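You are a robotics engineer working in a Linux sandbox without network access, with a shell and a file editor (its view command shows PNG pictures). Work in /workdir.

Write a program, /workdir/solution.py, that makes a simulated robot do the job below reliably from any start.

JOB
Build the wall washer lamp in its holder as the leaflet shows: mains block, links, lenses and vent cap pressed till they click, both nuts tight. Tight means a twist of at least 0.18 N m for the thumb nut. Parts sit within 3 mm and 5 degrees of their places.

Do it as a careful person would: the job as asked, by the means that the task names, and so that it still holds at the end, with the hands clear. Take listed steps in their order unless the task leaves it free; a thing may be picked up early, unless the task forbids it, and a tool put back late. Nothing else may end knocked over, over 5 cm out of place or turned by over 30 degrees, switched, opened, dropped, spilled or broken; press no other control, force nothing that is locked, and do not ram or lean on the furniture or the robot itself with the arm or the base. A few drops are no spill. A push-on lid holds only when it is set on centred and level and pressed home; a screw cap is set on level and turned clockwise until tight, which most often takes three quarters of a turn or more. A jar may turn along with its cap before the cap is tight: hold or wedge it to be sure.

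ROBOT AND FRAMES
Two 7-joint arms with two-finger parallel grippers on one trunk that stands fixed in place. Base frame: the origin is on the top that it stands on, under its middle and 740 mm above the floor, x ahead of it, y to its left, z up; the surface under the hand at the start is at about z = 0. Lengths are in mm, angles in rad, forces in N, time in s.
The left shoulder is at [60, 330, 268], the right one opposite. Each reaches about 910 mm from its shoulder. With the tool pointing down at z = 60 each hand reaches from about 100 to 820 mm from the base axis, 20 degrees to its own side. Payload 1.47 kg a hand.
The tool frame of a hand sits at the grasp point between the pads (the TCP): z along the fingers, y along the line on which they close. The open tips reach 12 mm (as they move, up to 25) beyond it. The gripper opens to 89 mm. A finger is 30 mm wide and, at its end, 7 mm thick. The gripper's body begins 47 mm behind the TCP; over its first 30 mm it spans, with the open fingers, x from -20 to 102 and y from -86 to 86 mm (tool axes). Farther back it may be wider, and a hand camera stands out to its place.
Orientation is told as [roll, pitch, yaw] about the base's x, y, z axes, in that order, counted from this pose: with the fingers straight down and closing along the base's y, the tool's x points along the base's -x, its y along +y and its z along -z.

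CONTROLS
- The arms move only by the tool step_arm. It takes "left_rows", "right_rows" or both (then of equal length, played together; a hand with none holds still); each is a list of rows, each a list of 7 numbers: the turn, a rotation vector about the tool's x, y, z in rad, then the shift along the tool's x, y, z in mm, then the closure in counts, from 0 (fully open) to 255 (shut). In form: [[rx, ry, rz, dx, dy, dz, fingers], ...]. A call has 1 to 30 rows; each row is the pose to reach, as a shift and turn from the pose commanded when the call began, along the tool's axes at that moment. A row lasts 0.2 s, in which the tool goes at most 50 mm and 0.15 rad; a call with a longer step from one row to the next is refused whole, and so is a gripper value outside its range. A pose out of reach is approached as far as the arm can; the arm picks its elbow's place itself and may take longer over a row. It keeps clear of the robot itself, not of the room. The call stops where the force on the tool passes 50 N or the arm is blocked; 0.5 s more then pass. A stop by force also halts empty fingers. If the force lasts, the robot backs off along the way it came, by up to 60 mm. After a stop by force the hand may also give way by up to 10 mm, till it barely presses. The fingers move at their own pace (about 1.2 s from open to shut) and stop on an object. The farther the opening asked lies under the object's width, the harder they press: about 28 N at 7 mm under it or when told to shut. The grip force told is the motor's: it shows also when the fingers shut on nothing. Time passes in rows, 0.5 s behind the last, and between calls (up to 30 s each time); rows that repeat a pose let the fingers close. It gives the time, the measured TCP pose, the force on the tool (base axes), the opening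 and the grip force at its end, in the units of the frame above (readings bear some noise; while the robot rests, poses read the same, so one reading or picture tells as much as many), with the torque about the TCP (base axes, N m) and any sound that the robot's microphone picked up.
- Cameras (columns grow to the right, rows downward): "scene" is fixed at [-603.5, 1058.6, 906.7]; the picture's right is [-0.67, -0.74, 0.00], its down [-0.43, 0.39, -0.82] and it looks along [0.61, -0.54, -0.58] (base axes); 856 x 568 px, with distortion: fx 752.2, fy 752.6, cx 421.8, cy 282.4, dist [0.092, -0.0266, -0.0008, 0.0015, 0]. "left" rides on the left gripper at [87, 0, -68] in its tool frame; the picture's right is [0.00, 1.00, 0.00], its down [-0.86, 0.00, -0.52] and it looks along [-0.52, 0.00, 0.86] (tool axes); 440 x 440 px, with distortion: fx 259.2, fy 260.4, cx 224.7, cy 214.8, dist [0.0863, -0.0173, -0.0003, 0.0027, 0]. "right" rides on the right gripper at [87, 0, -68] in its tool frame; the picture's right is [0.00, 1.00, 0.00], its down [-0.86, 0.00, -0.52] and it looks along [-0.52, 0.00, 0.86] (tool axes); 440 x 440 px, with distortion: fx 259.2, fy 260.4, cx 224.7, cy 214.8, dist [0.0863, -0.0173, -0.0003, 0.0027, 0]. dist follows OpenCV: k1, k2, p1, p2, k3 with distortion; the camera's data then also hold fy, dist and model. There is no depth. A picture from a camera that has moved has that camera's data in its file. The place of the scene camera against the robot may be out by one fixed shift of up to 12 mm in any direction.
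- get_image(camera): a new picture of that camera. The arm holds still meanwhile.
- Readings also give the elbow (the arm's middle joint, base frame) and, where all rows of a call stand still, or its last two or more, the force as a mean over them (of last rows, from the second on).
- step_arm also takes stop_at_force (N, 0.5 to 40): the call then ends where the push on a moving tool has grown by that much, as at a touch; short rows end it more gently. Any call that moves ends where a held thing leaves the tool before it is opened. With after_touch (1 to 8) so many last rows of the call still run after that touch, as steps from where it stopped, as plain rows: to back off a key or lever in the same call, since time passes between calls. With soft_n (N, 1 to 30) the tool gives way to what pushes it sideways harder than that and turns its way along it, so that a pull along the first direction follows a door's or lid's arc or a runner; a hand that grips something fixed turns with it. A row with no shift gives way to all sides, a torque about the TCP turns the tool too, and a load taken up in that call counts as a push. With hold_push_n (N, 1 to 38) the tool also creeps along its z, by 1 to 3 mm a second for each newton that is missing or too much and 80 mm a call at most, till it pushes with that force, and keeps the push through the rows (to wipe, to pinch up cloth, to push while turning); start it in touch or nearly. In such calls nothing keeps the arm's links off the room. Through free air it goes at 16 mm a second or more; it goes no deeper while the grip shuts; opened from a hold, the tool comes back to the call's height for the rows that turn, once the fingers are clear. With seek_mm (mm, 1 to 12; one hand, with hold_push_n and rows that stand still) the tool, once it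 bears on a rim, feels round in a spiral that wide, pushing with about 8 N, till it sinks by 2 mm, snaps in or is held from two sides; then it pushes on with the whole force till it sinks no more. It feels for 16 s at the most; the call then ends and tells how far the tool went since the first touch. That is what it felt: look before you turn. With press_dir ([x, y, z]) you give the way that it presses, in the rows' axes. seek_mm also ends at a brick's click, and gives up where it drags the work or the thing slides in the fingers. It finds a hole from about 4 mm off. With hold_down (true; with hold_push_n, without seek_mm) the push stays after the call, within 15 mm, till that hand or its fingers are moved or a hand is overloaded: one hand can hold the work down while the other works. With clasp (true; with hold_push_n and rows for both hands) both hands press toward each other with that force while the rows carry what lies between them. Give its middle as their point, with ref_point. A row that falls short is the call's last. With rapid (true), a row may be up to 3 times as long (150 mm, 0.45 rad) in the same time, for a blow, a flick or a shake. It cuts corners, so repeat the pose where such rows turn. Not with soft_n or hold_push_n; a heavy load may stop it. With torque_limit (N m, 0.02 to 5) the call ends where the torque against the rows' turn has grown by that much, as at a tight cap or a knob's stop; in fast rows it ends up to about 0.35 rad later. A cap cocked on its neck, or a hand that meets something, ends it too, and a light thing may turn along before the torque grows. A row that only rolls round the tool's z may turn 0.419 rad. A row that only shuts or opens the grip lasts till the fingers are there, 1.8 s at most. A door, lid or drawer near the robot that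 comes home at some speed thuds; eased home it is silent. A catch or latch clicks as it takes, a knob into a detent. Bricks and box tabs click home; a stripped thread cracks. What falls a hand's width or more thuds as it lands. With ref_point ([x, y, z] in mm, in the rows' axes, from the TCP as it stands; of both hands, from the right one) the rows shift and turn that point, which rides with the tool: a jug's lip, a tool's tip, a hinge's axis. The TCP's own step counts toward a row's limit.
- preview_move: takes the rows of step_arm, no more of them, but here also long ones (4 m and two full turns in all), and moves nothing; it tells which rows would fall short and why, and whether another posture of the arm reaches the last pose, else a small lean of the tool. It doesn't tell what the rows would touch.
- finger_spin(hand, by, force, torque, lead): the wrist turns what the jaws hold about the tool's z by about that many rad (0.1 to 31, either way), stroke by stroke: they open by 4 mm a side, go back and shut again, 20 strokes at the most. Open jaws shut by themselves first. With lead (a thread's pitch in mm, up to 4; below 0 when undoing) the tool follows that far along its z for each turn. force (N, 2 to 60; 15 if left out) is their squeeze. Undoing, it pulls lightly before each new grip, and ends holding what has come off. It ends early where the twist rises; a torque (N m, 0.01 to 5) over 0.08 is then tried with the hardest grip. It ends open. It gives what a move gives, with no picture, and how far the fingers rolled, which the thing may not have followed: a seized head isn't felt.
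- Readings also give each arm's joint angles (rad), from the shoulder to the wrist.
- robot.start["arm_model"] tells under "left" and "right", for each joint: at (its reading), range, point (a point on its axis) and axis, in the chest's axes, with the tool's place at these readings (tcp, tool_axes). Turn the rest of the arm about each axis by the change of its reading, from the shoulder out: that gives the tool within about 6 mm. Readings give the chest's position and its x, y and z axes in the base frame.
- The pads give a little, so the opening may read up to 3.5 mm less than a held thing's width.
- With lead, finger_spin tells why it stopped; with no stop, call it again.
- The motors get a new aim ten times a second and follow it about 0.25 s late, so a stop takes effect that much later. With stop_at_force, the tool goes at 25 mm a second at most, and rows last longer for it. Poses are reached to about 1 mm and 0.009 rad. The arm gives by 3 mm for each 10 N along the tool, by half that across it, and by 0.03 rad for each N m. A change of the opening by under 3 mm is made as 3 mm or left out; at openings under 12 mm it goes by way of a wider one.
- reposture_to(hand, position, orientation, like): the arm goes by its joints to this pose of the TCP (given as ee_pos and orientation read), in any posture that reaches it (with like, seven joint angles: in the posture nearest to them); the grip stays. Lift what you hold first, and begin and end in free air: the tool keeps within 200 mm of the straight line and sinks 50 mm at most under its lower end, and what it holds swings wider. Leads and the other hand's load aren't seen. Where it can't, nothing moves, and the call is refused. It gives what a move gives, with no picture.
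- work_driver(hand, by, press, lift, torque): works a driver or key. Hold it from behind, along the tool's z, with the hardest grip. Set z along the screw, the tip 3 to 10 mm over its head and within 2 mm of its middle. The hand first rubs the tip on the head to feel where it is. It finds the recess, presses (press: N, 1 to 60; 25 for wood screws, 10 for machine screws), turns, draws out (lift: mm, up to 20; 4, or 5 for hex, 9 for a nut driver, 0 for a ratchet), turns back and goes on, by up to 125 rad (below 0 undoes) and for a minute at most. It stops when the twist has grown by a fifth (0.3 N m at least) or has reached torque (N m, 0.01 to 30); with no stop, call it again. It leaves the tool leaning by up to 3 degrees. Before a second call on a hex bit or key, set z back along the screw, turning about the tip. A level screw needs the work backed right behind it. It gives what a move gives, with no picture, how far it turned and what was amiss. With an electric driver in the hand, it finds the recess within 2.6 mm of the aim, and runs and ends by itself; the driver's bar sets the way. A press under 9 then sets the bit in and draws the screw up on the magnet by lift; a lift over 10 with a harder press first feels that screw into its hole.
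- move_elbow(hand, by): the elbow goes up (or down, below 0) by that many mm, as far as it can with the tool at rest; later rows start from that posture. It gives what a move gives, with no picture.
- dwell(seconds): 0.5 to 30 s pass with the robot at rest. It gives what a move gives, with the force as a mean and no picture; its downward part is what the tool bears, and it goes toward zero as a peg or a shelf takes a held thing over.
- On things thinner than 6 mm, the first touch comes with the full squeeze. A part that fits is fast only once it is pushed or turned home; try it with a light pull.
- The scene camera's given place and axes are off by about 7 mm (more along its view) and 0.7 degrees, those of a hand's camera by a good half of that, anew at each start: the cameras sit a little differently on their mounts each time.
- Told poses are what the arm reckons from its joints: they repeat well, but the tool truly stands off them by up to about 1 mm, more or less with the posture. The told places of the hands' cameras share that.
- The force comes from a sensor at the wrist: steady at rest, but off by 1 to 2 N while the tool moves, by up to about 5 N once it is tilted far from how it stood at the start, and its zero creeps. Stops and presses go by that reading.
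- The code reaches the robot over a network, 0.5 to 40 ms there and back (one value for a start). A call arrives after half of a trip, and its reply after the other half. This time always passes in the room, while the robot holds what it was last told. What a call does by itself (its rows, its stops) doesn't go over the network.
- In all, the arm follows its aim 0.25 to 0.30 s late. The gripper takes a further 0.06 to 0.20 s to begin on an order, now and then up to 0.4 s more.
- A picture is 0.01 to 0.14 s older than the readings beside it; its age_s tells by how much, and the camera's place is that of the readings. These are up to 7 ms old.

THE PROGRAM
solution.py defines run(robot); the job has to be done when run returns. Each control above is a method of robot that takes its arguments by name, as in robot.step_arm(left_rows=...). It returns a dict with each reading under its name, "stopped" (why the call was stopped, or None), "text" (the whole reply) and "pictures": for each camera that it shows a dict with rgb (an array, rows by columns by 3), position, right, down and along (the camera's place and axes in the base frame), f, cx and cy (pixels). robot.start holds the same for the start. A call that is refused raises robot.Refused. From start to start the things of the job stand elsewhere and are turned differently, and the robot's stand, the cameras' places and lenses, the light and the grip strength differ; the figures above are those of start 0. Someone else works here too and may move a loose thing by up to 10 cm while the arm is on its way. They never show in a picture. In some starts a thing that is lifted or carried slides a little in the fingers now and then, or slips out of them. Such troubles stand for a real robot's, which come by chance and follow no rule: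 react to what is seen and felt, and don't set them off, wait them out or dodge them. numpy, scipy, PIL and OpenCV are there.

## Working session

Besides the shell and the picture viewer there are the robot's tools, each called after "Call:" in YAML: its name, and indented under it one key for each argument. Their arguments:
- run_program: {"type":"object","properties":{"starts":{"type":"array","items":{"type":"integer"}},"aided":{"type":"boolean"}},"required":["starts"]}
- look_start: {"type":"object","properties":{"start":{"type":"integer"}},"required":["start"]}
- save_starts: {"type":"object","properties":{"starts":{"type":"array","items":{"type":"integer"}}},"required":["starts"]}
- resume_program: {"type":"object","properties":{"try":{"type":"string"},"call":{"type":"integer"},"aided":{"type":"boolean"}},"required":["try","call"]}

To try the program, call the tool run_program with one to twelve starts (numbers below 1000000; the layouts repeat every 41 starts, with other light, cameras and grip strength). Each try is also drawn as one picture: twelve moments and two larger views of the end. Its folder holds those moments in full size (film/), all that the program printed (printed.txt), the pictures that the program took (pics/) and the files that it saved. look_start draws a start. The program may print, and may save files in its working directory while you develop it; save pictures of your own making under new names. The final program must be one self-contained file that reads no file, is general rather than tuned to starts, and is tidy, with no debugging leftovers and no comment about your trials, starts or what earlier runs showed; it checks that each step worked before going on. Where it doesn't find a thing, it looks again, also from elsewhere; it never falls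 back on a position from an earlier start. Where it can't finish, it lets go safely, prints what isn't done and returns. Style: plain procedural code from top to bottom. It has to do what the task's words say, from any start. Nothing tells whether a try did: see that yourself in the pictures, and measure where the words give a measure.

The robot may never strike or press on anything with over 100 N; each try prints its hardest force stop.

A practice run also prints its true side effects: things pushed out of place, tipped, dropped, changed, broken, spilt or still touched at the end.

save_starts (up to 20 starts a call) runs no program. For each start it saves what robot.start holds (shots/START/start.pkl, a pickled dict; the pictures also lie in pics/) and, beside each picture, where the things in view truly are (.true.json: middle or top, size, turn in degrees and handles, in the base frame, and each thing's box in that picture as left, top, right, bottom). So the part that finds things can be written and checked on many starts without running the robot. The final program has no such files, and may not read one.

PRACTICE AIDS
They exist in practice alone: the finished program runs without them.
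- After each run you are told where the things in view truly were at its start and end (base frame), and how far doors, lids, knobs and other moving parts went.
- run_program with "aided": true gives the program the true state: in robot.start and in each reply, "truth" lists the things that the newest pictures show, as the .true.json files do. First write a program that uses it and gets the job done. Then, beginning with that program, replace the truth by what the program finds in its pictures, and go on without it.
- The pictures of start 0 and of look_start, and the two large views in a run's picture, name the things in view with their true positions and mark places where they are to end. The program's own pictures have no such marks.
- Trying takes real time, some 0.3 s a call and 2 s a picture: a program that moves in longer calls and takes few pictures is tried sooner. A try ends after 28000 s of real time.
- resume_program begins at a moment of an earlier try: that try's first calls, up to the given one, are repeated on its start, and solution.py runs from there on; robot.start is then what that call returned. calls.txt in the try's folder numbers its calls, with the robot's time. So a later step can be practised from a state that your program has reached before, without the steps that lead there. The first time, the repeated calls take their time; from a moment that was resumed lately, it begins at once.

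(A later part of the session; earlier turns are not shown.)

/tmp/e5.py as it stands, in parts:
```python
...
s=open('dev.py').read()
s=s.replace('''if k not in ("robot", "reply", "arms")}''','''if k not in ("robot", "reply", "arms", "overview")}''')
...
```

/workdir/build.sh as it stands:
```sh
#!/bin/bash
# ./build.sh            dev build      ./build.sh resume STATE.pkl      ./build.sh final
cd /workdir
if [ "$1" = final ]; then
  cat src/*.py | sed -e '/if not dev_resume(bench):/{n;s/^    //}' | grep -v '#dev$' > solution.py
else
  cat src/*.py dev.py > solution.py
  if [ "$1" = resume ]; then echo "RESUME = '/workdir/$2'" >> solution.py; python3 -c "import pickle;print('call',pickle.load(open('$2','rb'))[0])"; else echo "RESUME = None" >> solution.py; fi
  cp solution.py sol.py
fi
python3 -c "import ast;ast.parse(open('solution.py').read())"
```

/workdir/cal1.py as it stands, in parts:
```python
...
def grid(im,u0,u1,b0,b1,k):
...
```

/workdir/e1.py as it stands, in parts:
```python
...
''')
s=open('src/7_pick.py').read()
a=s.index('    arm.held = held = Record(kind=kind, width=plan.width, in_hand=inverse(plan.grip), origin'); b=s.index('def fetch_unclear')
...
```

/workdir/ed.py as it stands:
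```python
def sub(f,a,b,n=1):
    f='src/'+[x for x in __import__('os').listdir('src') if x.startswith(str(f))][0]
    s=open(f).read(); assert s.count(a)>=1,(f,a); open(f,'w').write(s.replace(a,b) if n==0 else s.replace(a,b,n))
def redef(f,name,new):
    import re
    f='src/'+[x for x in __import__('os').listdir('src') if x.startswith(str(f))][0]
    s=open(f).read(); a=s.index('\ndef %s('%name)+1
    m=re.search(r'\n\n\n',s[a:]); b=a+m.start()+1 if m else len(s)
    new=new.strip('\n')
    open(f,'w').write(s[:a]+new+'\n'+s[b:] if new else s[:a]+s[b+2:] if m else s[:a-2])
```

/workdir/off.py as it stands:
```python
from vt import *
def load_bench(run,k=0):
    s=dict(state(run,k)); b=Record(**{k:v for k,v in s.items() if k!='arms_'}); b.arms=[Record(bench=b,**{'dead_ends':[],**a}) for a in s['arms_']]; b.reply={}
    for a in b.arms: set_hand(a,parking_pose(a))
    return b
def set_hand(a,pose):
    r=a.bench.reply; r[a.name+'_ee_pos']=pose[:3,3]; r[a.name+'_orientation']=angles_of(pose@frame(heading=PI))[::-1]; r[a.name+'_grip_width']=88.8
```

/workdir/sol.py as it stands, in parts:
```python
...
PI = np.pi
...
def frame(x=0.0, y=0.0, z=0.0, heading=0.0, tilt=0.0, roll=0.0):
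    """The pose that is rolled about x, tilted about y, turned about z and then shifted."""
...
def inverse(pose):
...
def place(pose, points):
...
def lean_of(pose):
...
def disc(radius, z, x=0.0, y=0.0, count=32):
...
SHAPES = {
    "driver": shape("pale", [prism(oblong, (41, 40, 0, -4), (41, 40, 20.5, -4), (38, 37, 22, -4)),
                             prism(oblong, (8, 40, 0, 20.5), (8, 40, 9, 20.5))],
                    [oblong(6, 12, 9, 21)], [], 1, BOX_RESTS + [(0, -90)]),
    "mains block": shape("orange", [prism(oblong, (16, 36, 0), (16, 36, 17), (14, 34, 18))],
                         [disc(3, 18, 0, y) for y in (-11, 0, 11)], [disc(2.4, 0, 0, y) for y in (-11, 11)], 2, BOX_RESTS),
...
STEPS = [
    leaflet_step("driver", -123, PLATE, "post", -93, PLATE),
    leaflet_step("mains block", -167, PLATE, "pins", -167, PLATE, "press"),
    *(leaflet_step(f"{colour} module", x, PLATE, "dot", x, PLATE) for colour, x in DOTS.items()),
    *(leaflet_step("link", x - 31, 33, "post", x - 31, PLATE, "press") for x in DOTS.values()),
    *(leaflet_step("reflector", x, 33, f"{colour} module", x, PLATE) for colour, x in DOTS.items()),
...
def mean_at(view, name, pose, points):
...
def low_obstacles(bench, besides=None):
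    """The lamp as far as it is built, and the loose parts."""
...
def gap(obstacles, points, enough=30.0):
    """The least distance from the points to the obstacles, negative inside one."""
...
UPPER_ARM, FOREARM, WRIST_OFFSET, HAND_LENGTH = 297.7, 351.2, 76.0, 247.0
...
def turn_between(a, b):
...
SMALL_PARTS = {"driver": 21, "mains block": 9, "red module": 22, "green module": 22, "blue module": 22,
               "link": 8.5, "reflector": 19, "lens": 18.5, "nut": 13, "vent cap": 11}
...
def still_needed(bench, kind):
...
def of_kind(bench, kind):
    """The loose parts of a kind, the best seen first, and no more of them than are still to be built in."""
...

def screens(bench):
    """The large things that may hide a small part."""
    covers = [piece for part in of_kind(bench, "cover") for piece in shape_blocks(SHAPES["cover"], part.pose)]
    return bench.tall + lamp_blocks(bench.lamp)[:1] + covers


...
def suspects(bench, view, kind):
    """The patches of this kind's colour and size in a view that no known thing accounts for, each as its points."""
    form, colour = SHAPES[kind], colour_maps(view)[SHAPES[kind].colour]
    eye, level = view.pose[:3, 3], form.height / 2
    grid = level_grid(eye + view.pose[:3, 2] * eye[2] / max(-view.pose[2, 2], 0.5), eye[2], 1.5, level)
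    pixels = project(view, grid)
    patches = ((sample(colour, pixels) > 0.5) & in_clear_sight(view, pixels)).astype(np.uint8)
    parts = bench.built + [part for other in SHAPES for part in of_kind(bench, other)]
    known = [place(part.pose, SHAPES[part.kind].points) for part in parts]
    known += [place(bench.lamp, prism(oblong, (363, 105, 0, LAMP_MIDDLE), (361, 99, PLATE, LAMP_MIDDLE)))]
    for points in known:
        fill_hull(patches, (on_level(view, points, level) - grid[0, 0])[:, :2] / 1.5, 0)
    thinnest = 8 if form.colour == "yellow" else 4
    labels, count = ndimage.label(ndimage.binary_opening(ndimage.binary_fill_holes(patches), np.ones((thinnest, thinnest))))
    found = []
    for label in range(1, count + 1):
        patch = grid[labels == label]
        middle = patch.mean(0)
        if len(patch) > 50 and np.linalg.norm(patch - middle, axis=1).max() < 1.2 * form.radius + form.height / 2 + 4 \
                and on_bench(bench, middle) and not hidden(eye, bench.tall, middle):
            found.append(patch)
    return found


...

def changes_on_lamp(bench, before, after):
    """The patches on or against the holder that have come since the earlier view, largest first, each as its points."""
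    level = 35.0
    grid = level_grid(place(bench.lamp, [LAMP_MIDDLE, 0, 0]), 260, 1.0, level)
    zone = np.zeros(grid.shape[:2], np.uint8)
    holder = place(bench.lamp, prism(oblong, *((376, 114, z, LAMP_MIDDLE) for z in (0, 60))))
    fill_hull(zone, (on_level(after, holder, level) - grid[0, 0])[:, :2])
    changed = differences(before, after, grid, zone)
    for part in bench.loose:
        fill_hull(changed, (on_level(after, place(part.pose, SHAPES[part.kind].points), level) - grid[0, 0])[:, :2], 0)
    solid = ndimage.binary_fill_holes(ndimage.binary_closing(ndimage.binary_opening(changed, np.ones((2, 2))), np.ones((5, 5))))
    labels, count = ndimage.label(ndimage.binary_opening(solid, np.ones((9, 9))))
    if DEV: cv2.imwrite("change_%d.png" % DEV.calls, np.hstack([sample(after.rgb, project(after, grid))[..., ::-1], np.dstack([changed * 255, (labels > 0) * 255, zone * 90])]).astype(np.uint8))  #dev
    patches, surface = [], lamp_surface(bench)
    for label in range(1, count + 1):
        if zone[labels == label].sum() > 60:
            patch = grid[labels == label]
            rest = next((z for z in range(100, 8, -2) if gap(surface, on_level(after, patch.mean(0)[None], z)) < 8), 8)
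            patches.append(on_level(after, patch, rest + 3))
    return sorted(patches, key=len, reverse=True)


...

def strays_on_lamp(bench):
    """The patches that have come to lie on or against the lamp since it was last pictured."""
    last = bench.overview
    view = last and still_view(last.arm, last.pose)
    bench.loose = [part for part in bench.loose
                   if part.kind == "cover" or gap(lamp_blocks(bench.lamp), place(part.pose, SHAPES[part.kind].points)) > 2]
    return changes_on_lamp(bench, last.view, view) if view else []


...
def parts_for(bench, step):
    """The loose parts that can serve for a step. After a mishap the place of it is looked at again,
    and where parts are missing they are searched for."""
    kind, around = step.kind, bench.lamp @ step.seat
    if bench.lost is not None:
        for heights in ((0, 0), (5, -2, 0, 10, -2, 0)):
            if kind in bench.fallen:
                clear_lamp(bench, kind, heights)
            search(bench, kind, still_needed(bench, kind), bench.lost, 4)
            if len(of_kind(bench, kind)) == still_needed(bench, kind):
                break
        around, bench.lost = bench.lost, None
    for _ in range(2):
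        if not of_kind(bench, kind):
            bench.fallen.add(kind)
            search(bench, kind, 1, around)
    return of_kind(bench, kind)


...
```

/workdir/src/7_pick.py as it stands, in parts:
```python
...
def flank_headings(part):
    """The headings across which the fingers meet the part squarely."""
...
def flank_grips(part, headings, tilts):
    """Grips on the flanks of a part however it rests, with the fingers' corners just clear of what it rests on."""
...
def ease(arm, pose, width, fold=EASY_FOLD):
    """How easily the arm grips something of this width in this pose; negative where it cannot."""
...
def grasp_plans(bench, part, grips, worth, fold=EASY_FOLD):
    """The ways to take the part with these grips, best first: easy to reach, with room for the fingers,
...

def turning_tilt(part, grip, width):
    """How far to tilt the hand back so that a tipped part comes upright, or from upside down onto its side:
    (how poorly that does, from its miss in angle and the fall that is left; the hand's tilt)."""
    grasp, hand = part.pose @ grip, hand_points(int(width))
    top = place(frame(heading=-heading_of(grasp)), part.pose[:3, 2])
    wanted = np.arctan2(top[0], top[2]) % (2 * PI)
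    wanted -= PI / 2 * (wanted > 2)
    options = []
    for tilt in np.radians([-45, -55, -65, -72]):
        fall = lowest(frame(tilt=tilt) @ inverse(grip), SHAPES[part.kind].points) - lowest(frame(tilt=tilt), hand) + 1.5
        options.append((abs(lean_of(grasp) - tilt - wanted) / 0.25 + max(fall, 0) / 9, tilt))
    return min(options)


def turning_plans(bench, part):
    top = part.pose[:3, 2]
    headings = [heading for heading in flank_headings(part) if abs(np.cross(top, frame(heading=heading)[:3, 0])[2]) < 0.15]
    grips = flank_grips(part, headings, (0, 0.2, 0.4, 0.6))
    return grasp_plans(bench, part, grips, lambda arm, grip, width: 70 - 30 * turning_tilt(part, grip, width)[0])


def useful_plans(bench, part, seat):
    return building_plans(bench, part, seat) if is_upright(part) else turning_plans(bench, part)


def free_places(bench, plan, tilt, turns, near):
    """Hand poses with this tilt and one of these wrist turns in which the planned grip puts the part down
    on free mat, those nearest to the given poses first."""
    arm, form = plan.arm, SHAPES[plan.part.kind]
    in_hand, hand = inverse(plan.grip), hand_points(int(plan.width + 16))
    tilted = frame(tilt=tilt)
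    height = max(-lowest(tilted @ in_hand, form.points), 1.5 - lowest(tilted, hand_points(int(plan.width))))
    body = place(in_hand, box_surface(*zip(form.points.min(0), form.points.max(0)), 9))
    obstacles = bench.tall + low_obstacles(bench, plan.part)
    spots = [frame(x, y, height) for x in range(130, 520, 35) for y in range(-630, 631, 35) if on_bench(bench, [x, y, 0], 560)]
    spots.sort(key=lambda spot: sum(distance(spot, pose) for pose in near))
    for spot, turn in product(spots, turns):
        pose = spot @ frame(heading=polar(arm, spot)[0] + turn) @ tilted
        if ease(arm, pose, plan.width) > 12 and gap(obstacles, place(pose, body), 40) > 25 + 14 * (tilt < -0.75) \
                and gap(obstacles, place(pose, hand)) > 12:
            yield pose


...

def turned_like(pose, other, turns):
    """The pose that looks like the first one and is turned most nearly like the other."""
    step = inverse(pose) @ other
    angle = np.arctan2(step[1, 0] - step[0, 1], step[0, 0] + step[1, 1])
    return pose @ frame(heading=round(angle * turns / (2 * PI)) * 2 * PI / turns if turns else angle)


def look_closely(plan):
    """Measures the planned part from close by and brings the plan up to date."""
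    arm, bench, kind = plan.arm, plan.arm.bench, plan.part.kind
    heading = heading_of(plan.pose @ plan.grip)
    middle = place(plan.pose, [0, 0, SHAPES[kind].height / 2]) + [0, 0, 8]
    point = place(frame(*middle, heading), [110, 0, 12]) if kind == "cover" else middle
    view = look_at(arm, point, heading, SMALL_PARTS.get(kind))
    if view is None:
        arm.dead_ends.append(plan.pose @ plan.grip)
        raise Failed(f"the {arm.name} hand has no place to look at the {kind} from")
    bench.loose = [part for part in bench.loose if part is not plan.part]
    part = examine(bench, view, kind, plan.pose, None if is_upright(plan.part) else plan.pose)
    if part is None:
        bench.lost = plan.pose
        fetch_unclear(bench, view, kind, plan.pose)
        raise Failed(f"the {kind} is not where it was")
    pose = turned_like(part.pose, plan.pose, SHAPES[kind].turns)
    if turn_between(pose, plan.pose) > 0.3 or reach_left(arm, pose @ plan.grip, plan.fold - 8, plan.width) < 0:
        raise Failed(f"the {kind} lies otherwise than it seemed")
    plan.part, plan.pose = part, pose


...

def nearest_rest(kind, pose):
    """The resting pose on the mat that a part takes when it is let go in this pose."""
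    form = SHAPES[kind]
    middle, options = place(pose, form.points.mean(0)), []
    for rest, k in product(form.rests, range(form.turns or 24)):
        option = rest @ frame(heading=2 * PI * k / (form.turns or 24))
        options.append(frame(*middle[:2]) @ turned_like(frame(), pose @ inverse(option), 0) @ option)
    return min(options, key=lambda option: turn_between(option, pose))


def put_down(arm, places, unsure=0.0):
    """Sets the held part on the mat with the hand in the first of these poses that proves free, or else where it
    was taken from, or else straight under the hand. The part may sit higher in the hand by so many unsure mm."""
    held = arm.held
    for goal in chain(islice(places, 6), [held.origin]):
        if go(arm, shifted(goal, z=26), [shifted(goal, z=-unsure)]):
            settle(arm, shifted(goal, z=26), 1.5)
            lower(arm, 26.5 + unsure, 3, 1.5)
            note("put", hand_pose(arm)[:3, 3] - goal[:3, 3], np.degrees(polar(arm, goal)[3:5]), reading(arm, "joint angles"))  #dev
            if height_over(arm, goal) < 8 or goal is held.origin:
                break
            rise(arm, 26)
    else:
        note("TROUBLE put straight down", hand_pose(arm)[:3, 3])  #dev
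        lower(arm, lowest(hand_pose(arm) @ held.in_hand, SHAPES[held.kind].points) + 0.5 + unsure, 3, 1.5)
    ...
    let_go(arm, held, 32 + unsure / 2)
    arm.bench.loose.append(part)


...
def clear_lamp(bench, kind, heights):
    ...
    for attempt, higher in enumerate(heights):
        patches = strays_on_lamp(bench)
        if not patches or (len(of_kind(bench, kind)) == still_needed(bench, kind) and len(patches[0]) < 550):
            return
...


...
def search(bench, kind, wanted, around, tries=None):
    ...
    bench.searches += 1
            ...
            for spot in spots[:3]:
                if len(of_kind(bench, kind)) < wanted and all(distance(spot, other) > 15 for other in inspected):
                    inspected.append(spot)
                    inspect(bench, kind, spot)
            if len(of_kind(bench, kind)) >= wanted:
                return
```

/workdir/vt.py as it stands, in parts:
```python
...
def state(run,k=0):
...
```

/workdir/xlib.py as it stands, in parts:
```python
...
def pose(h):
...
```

```bash
cd /workdir && awk '$1>=97 && $1<=400' runs/034_start39/log.txt | grep -vE "gauge|pregrasp|gripped|straighten|poke" | cut -c1-210 | head -90
```

```text
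97 145 DELIBERATE row driver [-155.57  120.06   56.41]
98 147 DROP driver [390.1 153.6  88.4] 31.20 None
98 147 TROUBLE the driver left the fingers
105 155 search driver 0 1 ()
108 159 search driver 0 1 ([470.23 240.28])
111 163 identify driver ((0 0.41) (180 0.85) (90 0.46) (90 0.39) (90 0.45))
111 163 looked driver [470.23 240.28] (([468.24 243.2 ] 180.00 0.85 | off [-0.6  0.6  0. ] turn 0 tilt 180)) (0.85)
111 163 turn driver left [180.    22.92 -65.  ] 40.00
114 168 identify driver ((0 0.42) (180 0.87) (90 0.46) (90 0.43) (90 0.47) (180 0.87))
114 168 looked driver [468.24 243.2 ] (([468.26 243.71] 180.00 0.87 | off [-0.1  0.4  0. ] turn 0 tilt 180)) (0.87)
132 204 put [ 0.7   0.1  -0.02] [ 68.75 -65.  ] [ 0.45  0.32  0.36  2.52 -1.3   1.31  2.83]
137 212 turn driver left [ 90.    22.92 -65.  ] 40.00
140 215 identify driver ((0 0.14) (180 0.27) (90 0.13) (90 0.36) (90 0.50) (90 0.36))
140 215 looked driver [414.24 250.23] (([431.22 261.09] 90.00 0.50 | off [-8.2  9.  12.5] turn 0 tilt 180 SLIP)) (0.50)
140 215 TROUBLE the driver lies otherwise than it seemed
140 215 turn driver left [ 90.    11.46 -65.  ] 49.00
143 218 identify driver ((0 0.45) (180 0.88) (90 0.32) (90 0.41) (90 0.10) (90 0.10))
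143 218 looked driver [431.22 261.09] (([438.97 284.16] 180.00 0.88 | off [-0.1  1.3  0. ] turn 0 tilt 180)) (0.88)
143 218 TROUBLE the driver lies otherwise than it seemed
143 218 turn driver left [180.    22.92 -65.  ] 40.00
146 222 identify driver ((0 0.44) (180 0.86) (90 0.20) (90 0.33) (90 0.50) (180 0.86))
146 222 looked driver [438.97 284.16] (([438.62 284.41] 180.00 0.86 | off [-0.1  0.8  0. ] turn 0 tilt 180)) (0.86)
163 254 put [0.2 0.5 0.1] [-68.75 -65.  ] [ 1.3  -1.07 -1.92  2.65  0.08  0.56 -2.02]
168 261 turn driver left [180.    22.92 -65.  ] 49.00
172 265 identify driver ((0 0.08) (180 0.30) (90 0.32) (90 0.31) (90 0.29) (180 0.46))
172 265 looked driver [415.08 259.44] (([419.8 236.1] 180.00 0.46 | off [-4.3  0.3  0. ] turn 0 tilt 180 SLIP)) (0.46)
172 265 TROUBLE no room for the fingers at the driver
172 265 turn driver left [180.    22.92 -65.  ] 40.00
175 270 identify driver ((0 0.28) (180 0.88) (90 0.50) (90 0.39) (90 0.39) (180 0.88))
175 270 looked driver [419.8 236.1] (([420.59 231.99] 180.00 0.88 | off [-0.1  0.4  0. ] turn 0 tilt 180)) (0.88)
195 307 put [ 0.5 -0.2  0.2] [ 68.75 -65.  ] [-0.05  0.47  0.87  2.51 -1.41  1.53  2.88]
200 314 turn driver left [180.    22.92 -65.  ] 40.00
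204 319 identify driver ((0 0.13) (180 0.22) (90 0.38) (90 0.45) (90 0.37) (180 0.22))
204 319 looked driver [423.29 263.12] (([442.01 283.73] 90.00 0.45 | off [-13.5   3.5 -12.5] turn 0 tilt 180 SLIP)) (0.45)
204 319 TROUBLE the driver lies otherwise than it seemed
204 319 turn driver left [ 90.    22.92 -65.  ] 40.00
208 327 identify driver ((0 0.26) (180 0.87) (90 0.44) (90 0.61) (90 0.47) (90 0.28))
208 327 looked driver [442.01 283.73] (([440.09 286.93] 180.00 0.87 | off [ 0.  -0.1  0. ] turn 0 tilt 180)) (0.87)
208 327 TROUBLE the driver lies otherwise than it seemed
208 327 turn driver left [180.    22.92 -65.  ] 40.00
212 335 identify driver ((0 0.23) (180 0.86) (90 0.47) (90 0.40) (90 0.50) (180 0.86))
212 335 looked driver [440.09 286.93] (([440.26 286.73] 180.00 0.86 | off [ 0.1 -0.4  0. ] turn 0 tilt 180)) (0.86)
230 369 put [ 0.   -0.1   0.12] [-68.75 -65.  ] [ 1.34 -1.1  -1.97  2.56  0.13  0.52 -2.03]
235 376 turn driver left [ 90.    22.92 -65.  ] 40.00
238 379 identify driver ((0 0.12) (180 0.26) (90 0.19) (90 0.41) (90 0.45) (90 0.08))
238 379 looked driver [447.23 308.25] (([446.24 287.66] 90.00 0.45 | off [-7.8  9.  12.3] turn 0 tilt 180 SLIP)) (0.45)
238 379 TROUBLE the driver lies otherwise than it seemed
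238 379 turn driver left [ 90.    11.46 -65.  ] 49.00
241 382 identify driver ((0 0.28) (180 0.63) (90 0.44) (90 0.40) (90 0.34) (90 0.19))
241 382 looked driver [446.24 287.66] (([460.11 269.57] 180.00 0.63 | off [ 1.8 -0.4  0. ] turn 0 tilt 180)) (0.63)
241 382 TROUBLE the driver lies otherwise than it seemed
241 382 turn driver left [180.    11.46 -72.  ] 49.00
244 387 identify driver ((0 0.22) (180 0.84) (90 0.45) (90 0.43) (90 0.45) (180 0.84))
244 387 looked driver [460.11 269.57] (([461.15 267.46] 180.00 0.84 | off [-0.6 -0.   0. ] turn 0 tilt 180)) (0.84)
265 421 put [-0.1  0.   0.1] [-68.75 -72.  ] [ 0.01  0.74 -0.7   2.26  1.57  1.72 -2.88]
271 429 turn driver left [ 90.   0. -65.] 49.00
274 432 identify driver ((0 0.17) (180 0.11) (90 0.68) (90 0.40) (90 0.52) (90 0.58))
274 432 looked driver [484.83 376.02] (([484.7  377.14] 90.00 0.68 | off [-0.4  0.  -0.9] turn 0 tilt 90)) (0.68)
274 432 TROUBLE the driver lies otherwise than it seemed
274 432 turn driver left [ 90.   0. -65.] 49.00
277 435 identify driver ((0 0.17) (180 0.10) (90 0.69) (90 0.56) (90 0.59) (90 0.69))
277 435 looked driver [484.7  377.14] (([484.64 377.36] 90.00 0.69 | off [-0.5  0.  -0.7] turn 0 tilt 90)) (0.69)
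297 467 !! step_arm () stopped in row 10 (left hand): the arm was blocked (forearm on something outside); the commanded pose is now the measured one
297 467 put [ 6.2  -3.3  36.21] [ 68.75 -65.  ] [ 1.11  1.13 -0.79  1.86  2.62 -0.8  -0.79]
304 485 put [0.6  0.3  1.01] [-68.75 -65.  ] [-0.49  1.01 -0.27  1.94 -1.74 -1.38  0.17]
310 498 == plan driver left [491.93 376.57] 66
316 506 identify driver ((0 0.50) (180 0.57) (90 0.47) (90 0.46) (90 0.47))
316 506 looked driver [491.93 376.57] (([487.06 373.3 ] 180.00 0.57 | off [-0.3  0.6  0. ] turn 0 tilt 0 SLIP)) (0.57)
316 506 TROUBLE the driver lies otherwise than it seemed
316 506 turn driver left [180.    22.92 -65.  ] 40.00
319 509 identify driver ((0 0.91) (180 0.57) (90 0.43) (90 0.31) (90 0.42) (180 0.64))
319 509 looked driver [487.06 373.3 ] (([487.35 373.49] 0.00 0.91 | off [-0.1  0.6  0. ] turn 1 tilt 0)) (0.91)
319 509 TROUBLE the driver lies otherwise than it seemed
319 509 == plan driver left [487.35 373.49] 65
325 520 identify driver ((0 0.90) (180 0.57) (90 0.47) (90 0.44) (90 0.44))
325 520 looked driver [487.35 373.49] (([487.32 373.44] 0.00 0.90 | off [-0.   0.6  0. ] turn 1 tilt 0)) (0.90)
342 542 hover 0 (0 0 0) 0 | off [ 0.2 -0.3  0.1] turn 1 tilt 0
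351 559 top driver [-3.76  0.27 -0.4 ]
353 560 check driver True | off [ 0.  -0.3  0. ] turn -0 tilt 0
357 564 checkpoint 1 real 340
357 564 relay mains block left [181.24 360.  ] [-20.93  29.79] 136.44 16.00 49.24
364 576 looked mains block [181.24 360.  ] (([178.03 358.54] 0.00 0.99 | off [-0.4 -1.   0. ] turn 1 tilt 0)) (0.99)
378 602 put [-0.1  -0.5   0.12] [45.84 29.79] [-0.33 -0.05  0.34  2.77  0.37  0.9   0.27]
380 604 == plan mains block right [259.19 272.79] 30
390 618 looked mains block [259.19 272.79] (([260.86 273.14] 0.00 0.93 | off [-0.3 -0.8  0. ] turn -0 tilt 0)) (0.93)
```

```bash
cd /workdir && ls runs/034_start39/change* runs/034_start33/change*; python3 - <<'E'
import cv2,glob,numpy as np
fs=sorted(glob.glob('runs/034_start39/change_*'),key=lambda f:int(f.split('_')[-1][:-4]))
fs=[f for f in fs if 684<int(f.split('_')[-1][:-4])<900]
fs=[fs[0],fs[4],fs[-2]]+sorted(glob.glob('runs/034_start33/change_*'),key=lambda f:int(f.split('_')[-1][:-4]))[:1]
print(fs)
ims=[cv2.imread(f) for f in fs]
ims=[np.hstack([i[30:490,160:360],i[30:490,521+160:521+360]]) for i in ims]
cv2.imwrite('v/a.png',np.hstack(ims))
E
```

```text
runs/034_start33/change_149.png
runs/034_start33/change_160.png
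runs/034_start33/change_362.png
runs/034_start33/change_470.png
runs/034_start33/change_536.png
runs/034_start33/change_697.png
runs/034_start33/change_923.png
runs/034_start33/change_995.png
runs/034_start39/change_102.png
runs/034_start39/change_1065.png
runs/034_start39/change_1357.png
runs/034_start39/change_1550.png
runs/034_start39/change_689.png
runs/034_start39/change_702.png
runs/034_start39/change_732.png
runs/034_start39/change_745.png
runs/034_start39/change_777.png
runs/034_start39/change_789.png
runs/034_start39/change_807.png
runs/034_start39/change_818.png
runs/034_start39/change_829.png
runs/034_start39/change_847.png
['runs/034_start39/change_689.png', 'runs/034_start39/change_777.png', 'runs/034_start39/change_829.png', 'runs/034_start33/change_149.png']
```

View /workdir/v/a.png

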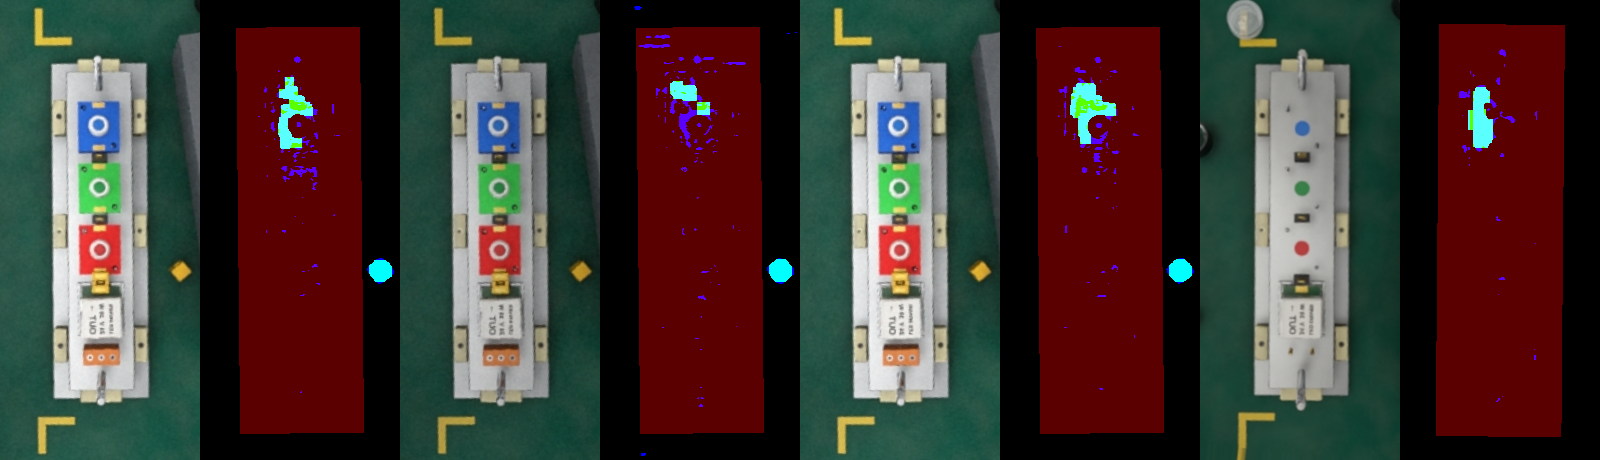

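```bash
cd /workdir && python3 - <<'E'
import glob,re,numpy as np
rows=[]
for f in sorted(glob.glob('runs/03[1-4]*/log.txt')):
    for l in open(f):
        if ' put [' in l:
            g=[np.array(x.split(),float) for x in re.findall(r'\[([^\]]*)\]',l)]
            if len(g)==3 and g[1][1]<-44: rows.append((f[5:16],l.split()[0],g[1],g[2],g[0][2]))
print(len(rows))
for r in rows:
    q=r[3]
    if q[5]<0.3 or abs(q[2])>1.2 or r[4]>3: print(r[0],r[1],r[2].round(),q,r[4])
E
grep -l "blocked" runs/*/log.txt | head; grep -h "blocked" runs/0[23]*/log.txt | cut -c1-150; awk '$1>=684 && $1<=870' runs/034_start39/log.txt | grep -E "search|looked|identify|TROUBLE" | cut -c1-200
```

```text
78
032_start14 677 [ 69. -65.] [ 1.9  -0.76 -1.99  2.93  0.1   0.77 -2.4 ] 0.48
032_start14 710 [ 69. -72.] [-0.13 -1.15  2.55  2.37  2.89 -0.8  -0.47] 0.17
032_start16 522 [-69. -55.] [ 0.89 -1.18 -2.04  2.89 -0.74  0.66 -1.61] -0.45
032_start16 599 [-69. -65.] [ 1.13 -0.88 -2.05  2.84  0.15  0.64 -2.33] 0.92
032_start16 1024 [ 69. -72.] [-0.31  1.04 -0.14  2.01 -1.81 -1.4   0.07] 0.06
032_start20 710 [ 69. -65.] [ 0.98 -1.48 -1.95  2.12 -0.36  0.56 -1.59] 0.04
032_start20 780 [-69. -65.] [ 1.    1.32  0.29  1.19  1.65 -1.44 -0.65] -1.09
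033_start25 262 [-69. -65.] [ 1.83 -0.79 -2.01  2.91  0.13  0.73 -2.39] 0.65
033_start26 1025 [-69. -65.] [ 0.73  1.57  0.63  0.68 -2.62 -1.19  1.14] -0.35
033_start26 1138 [-69. -65.] [-0.25  1.63  1.22  2.06 -0.6   0.62 -1.43] -0.63
033_start26 1391 [-69. -65.] [-1.08 -1.01  2.03  2.59 -0.3   0.53  2.24] -0.34
033_start28 876 [-69. -65.] [-0.3  -0.31  2.51  2.86 -0.85  1.01  2.98] 1.54
033_start29 640 [ 69. -65.] [-0.35 -1.32 -2.14  2.82 -0.7   0.81 -1.74] -0.02
033_start29 834 [ 69. -55.] [-0.24 -1.   -1.98  2.94 -0.47  0.58 -1.82] -0.38
033_start29 862 [ 69. -65.] [-0.14 -0.9  -2.01  2.88  0.04  0.67 -2.25] 0.04
033_start29 1004 [ 69. -65.] [ 0.46 -1.09 -2.04  2.6   0.15  0.5  -2.13] 0.45
033_start30 915 [-69. -65.] [-1.96 -0.52  2.53  2.45 -1.12  0.94  2.75] 0.26
034_start33 240 [ 69. -72.] [-1.41  1.19  0.62  2.05 -2.53 -0.85  0.48] 2.0
034_start33 759 [-69. -65.] [ 1.25 -1.08 -2.02  2.71  0.01  0.53 -2.07] 0.25
034_start33 787 [-69. -65.] [ 1.57 -0.68 -2.13  2.65  0.77  0.71 -2.64] 0.78
034_start36 154 [ 69. -65.] [ 0.76 -1.   -2.06  2.75  0.12  0.56 -2.23] -0.44
034_start36 451 [-69. -65.] [ 0.72 -0.77 -2.08  2.9   0.17  0.71 -2.45] -0.02
034_start38 185 [-69. -55.] [-0.2  -1.55 -2.05  2.75 -1.09  0.86 -1.27] -0.23
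034_start38 233 [-69. -65.] [-0.07 -1.23 -2.02  2.78 -0.41  0.65 -1.8 ] 0.44
034_start38 261 [-69. -65.] [ 0.79 -1.18 -2.4   2.1  -2.74 -0.71  0.68] 0.06
034_start38 721 [-69. -65.] [-0.09  1.76  1.38  1.57 -0.62  0.79 -1.41] 4.27
034_start38 758 [-69. -65.] [-0.98 -0.64  2.13  2.69 -0.79  0.74  2.68] 0.36
034_start39 163 [-69. -65.] [ 1.3  -1.07 -1.92  2.65  0.08  0.56 -2.02] 0.1
034_start39 230 [-69. -65.] [ 1.34 -1.1  -1.97  2.56  0.13  0.52 -2.03] 0.12
034_start39 297 [ 69. -65.] [ 1.11  1.13 -0.79  1.86  2.62 -0.8  -0.79] 36.21
034_start39 304 [-69. -65.] [-0.49  1.01 -0.27  1.94 -1.74 -1.38  0.17] 1.01
034_start39 1418 [ 69. -65.] [ 0.38  1.79  1.46  1.26 -0.6   0.9  -1.44] 0.25
runs/016_start3/log.txt
runs/027_start10/log.txt
runs/030_start10/log.txt
runs/031_start10/log.txt
runs/032_start20/log.txt
runs/034_start39/log.txt
794 1088 !! step_arm () stopped in row 6 (left hand): the arm was blocked (arm near the other arm); the commanded pose is now the measured one
794 1088 TROUBLE FINAL the right hand did not get through (stopped in row 6 (left hand): the arm was blocked (arm near the other arm); the commanded p
654 853 !! step_arm () stopped in row 6 (left hand): the arm was blocked (arm near the other arm); the commanded pose is now the measured one
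654 853 TROUBLE go stopped in row 6 (left hand): the arm was blocked (arm near the other arm); the commanded pose is now the measured one [  0.47 -14.
601 799 !! step_arm () stopped in row 6 (left hand): the arm was blocked (arm near the other arm); the commanded pose is now the measured one
601 799 TROUBLE go stopped in row 6 (left hand): the arm was blocked (arm near the other arm); the commanded pose is now the measured one [  0.49 -12.
776 1076 !! step_arm () stopped in row 2 (right hand): the arm was blocked (arm near the robot's body); the commanded pose is now the measured one
776 1076 TROUBLE go stopped in row 2 (right hand): the arm was blocked (arm near the robot's body); the commanded pose is now the measured one [210.3 
297 467 !! step_arm () stopped in row 10 (left hand): the arm was blocked (forearm on something outside); the commanded pose is now the measured one
685 1050 TROUBLE the link left the fingers
715 1111 search link 2 2 ([372.21  92.21])
725 1123 identify link ((0 0.14) (180 0.28) (90 0.35) (90 0.35))
725 1123 looked link [222.32 496.94] () (0.35)
725 1123 TROUBLE the link is not where it was
758 1190 search link 1 2 ()
761 1193 search link 1 2 ()
764 1197 search link 1 2 ()
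767 1200 search link 1 2 ()
860 1382 search link 1 2 ()
863 1386 search link 1 2 ()
866 1389 search link 1 2 ()
870 1394 search link 1 2 ([367.89  90.42])
```

```bash
cd /workdir && python3 - <<'E'
from off import *
import collections
need=collections.Counter(s.kind for s in STEPS)
ph=[];real=[]
for r in sorted(glob.glob('runs/0[23]*')):
    for k in (0,5,8,11,14):
        try: s=state(r,k)
        except Exception: continue
        need=collections.Counter(t.kind for t in STEPS[k:])
        for kind in SHAPES:
            P=sorted((p for p in s['loose'] if p.kind==kind),key=lambda p:-p.merit)
            if k==0: real+=[(round(p.merit,2),kind) for p in P[:need[kind]]]
            ph+=[(round(float(p.merit),2),kind,r[5:],tuple(p.pose[:2,3].round().tolist())) for p in P[need[kind]:]]
print(len(real),[(float(a),b) for a,b in sorted(real)[:25]]); print(sorted(set(ph),reverse=True)[:25])
E
```

```text
1098 [(0.2, 'cover'), (0.54, 'reflector'), (0.56, 'link'), (0.56, 'reflector'), (0.58, 'nut'), (0.61, 'link'), (0.64, 'reflector'), (0.67, 'reflector'), (0.67, 'reflector'), (0.68, 'link'), (0.68, 'reflector'), (0.68, 'reflector'), (0.68, 'reflector'), (0.69, 'red module'), (0.69, 'reflector'), (0.69, 'reflector'), (0.69, 'reflector'), (0.69, 'reflector'), (0.7, 'green module'), (0.7, 'reflector'), (0.7, 'reflector'), (0.7, 'reflector'), (0.71, 'link'), (0.71, 'reflector'), (0.71, 'reflector')]
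[(0.61, 'driver', '025_start11', (581.0, -473.0)), (0.6, 'vent cap', '025_start1', (529.0, 194.0)), (0.58, 'vent cap', '027_start1', (529.0, 194.0)), (0.55, 'link', '025_start27', (174.0, 362.0)), (0.49, 'link', '027_start34', (174.0, -163.0)), (0.47, 'link', '027_start32', (224.0, -112.0)), (0.47, 'link', '027_start27', (176.0, -62.0)), (0.47, 'link', '025_start15', (413.0, -262.0)), (0.46, 'link', '030_start32', (224.0, -112.0)), (0.46, 'link', '027_start15', (414.0, -262.0)), (0.45, 'link', '034_start39', (222.0, 497.0)), (0.45, 'link', '034_start36', (460.0, -211.0)), (0.45, 'link', '025_start24', (405.0, -482.0)), (0.44, 'link', '032_start20', (230.0, -413.0)), (0.44, 'link', '031_start32', (225.0, -112.0)), (0.43, 'vent cap', '032_start20', (241.0, -370.0)), (0.43, 'vent cap', '027_start4', (329.0, 130.0)), (0.43, 'vent cap', '027_start23', (320.0, 27.0)), (0.43, 'link', '027_start13', (415.0, -262.0)), (0.43, 'link', '025_start15', (175.0, -263.0)), (0.42, 'vent cap', '025_start18', (328.0, 32.0)), (0.42, 'link', '033_start30', (223.0, 213.0)), (0.42, 'link', '033_start28', (224.0, 546.0)), (0.42, 'link', '033_start26', (224.0, 415.0)), (0.42, 'link', '022_start0', (223.0, -16.0))]
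```

```bash
cd /workdir && cat > e3.py <<'E'
from ed import *
sub(5,'def screens(bench)','''def surely_seen(bench, kind):
    return sum(part.merit > 0.5 for part in of_kind(bench, kind))


def screens(bench)''')
sub(7,'len(of_kind(bench, kind)) < wanted','surely_seen(bench, kind) < wanted',0)
sub(7,'len(of_kind(bench, kind)) >= wanted','surely_seen(bench, kind) >= wanted',0)
sub(7,'(len(of_kind(bench, kind)) == still_needed(bench, kind) and','(surely_seen(bench, kind) == still_needed(bench, kind) and')
sub(8,'if len(of_kind(bench, kind)) == still_needed(bench, kind):','if surely_seen(bench, kind) == still_needed(bench, kind):')
sub(5,'''def changes_on_lamp(bench, before, after):
    """The patches on or against the holder that have come since the earlier view, largest first, each as its points."""''','''def changes_on_lamp(bench, before, after, colour):
    """The patches of a colour that have come on or against the holder since the earlier view,
    largest first, each as its points."""''')
sub(5,'''        if zone[labels == label].sum() > 60:
            patch = grid[labels == label]
''','''        patch = grid[labels == label]
        if zone[labels == label].sum() > 60 and mean_at(after, colour, frame(), patch) > 0.2:
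''')
sub(6,'def strays_on_lamp(bench):','def strays_on_lamp(bench, kind):'); sub(6,'changes_on_lamp(bench, last.view, view) if','changes_on_lamp(bench, last.view, view, SHAPES[kind].colour) if')
sub(6,'"""The patches that have come to lie on or against the lamp since it was last pictured."""','"""The patches of this kind\'s colour that have come to lie on or against the lamp since it was last pictured."""')
sub(7,'strays_on_lamp(bench)','strays_on_lamp(bench, kind)')
s=open('src/7_pick.py').read()
a=s.index('def nearest_rest'); b=s.index('def put_down'); nr=s[a:b]; s=s[:a]+s[b:]
a=s.index('def turned_like'); b=s.index('def look_closely'); tl=s[a:b]; s=s[:a]+s[b:]
s=s.replace('def turning_tilt(',tl+nr+'def turning_tilt(',1)
open('src/7_pick.py','w').write(s)
redef(7,'turning_plans','''
def turning_plans(bench, part):
    """The ways to take a tipped part so that tilting the hand back turns it onto a face on which it stays."""
    top, headings = part.pose[:3, 2], []
    for heading in flank_headings(part):
        turned = frame(tilt=-PI / 2) @ frame(heading=-heading) @ part.pose
        if abs(np.cross(top, frame(heading=heading)[:3, 0])[2]) < 0.15 and turn_between(nearest_rest(part.kind, turned), turned) < 1:
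            headings.append(heading)
    grips = flank_grips(part, headings, (0, 0.2, 0.4, 0.6))
    return grasp_plans(bench, part, grips, lambda arm, grip, width: 70 - 30 * turning_tilt(part, grip, width)[0])
''')
sub(7,'''        if ease(arm, pose, plan.width) > 12 and gap(obstacles, place(pose, body), 40) > 25 + 14 * (tilt < -0.75) \\
                and gap(obstacles, place(pose, hand)) > 12:
''','''        if ease(arm, pose, plan.width) > 12 and gap(obstacles, place(pose, body), 40) > 25 + 14 * (tilt < -0.75) \\
                and gap(obstacles, place(pose, hand)) > 12 and gap(large, place(pose, wrist), 50) > 45 * (tilt < -0.75):
''')
sub(7,'''    obstacles = bench.tall + low_obstacles(bench, plan.part)
    spots =''','''    wrist, obstacles = disc(WRIST_OFFSET, HAND_LENGTH), bench.tall + low_obstacles(bench, plan.part)
    large = screens(bench) * (tilt < -0.75)
    spots =''')
sub(7,'gap(large, place(pose, wrist), 50) > 45 * (tilt < -0.75)','gap(large, place(pose, wrist), 50) > 45')
E
python3 e3.py && ./build.sh && cat > t22.py <<'E'
from off import *
sol.note=lambda *a:None
import time
# turn-over places for all layouts seen
for r in sorted(glob.glob('runs/03[0-4]*'))[::2]:
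    try: b=load_bench(r,0)
    except Exception: continue
    out=[]
    for a in b.arms:
      for kind in ('driver','lens'):
        p=Record(kind=kind,pose=frame(380,a.side*330+60*0,0,0.3)@SHAPES[kind].rests[1],merit=1)
        g=flank_grips(p,list(flank_headings(p))[:1],(0.4,))[0]
        plan=Record(arm=a,part=p,pose=p.pose,grip=g[1],width=g[2])
        out.append(len(list(islice(free_places(b,plan,-1.134,(1.2,-1.2),[p.pose]),99))))
    print(r[5:],out)
b=load_bench('runs/034_start39',0); b.loose=[]
for kind in SMALL_PARTS:
    o=[]
    for rest in SHAPES[kind].rests[1:]:
        p=Record(kind=kind,pose=frame(400,330,0,0.3)@rest,merit=1); pl=next(turning_plans(b,p),None)
        if pl is None: o.append(None); continue
        t=turning_tilt(p,pl.grip,pl.width)[1]; e=frame(tilt=t)@inverse(pl.grip); n=nearest_rest(kind,e)
        o.append((round(np.degrees(lean_of(p.pose))),round(np.degrees(lean_of(n))),round(np.degrees(turn_between(n,e)))))
    print(kind,o)
E
python3 t22.py
```

```text
030_start10 [19, 9, 13, 7]
030_start19 [13, 10, 23, 15]
030_start32 [20, 13, 11, 6]
030_start35 [33, 22, 40, 29]
031_start10 [18, 10, 16, 8]
031_start32 [22, 12, 10, 7]
032_start14 [24, 23, 14, 9]
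032_start20 [43, 41, 19, 15]
033_start22 [54, 44, 45, 36]
033_start26 [26, 20, 18, 14]
033_start29 [40, 33, 16, 7]
034_start33 [50, 44, 44, 29]
034_start38 [36, 32, 27, 21]
driver [(180, 90, 2), (90, 0, 14), (90, 0, 2), (90, 0, 14)]
mains block [(180, 90, 2), (90, 0, 2), (90, 0, 2)]
red module [(180, 90, 2), (90, 0, 14), (90, 0, 2)]
green module [(180, 90, 2), (90, 0, 14), (90, 0, 2)]
blue module [(180, 90, 2), (90, 0, 14), (90, 0, 2)]
link [(180, 90, 2), (90, 0, 2), (90, 0, 2)]
reflector [(180, 90, 3), (90, 0, 2)]
lens [(180, 90, 3), (90, 0, 2)]
nut [(180, 90, 7), (90, 0, 2), (52, 0, 3)]
vent cap [(180, 90, 3), (90, 0, 2)]
```

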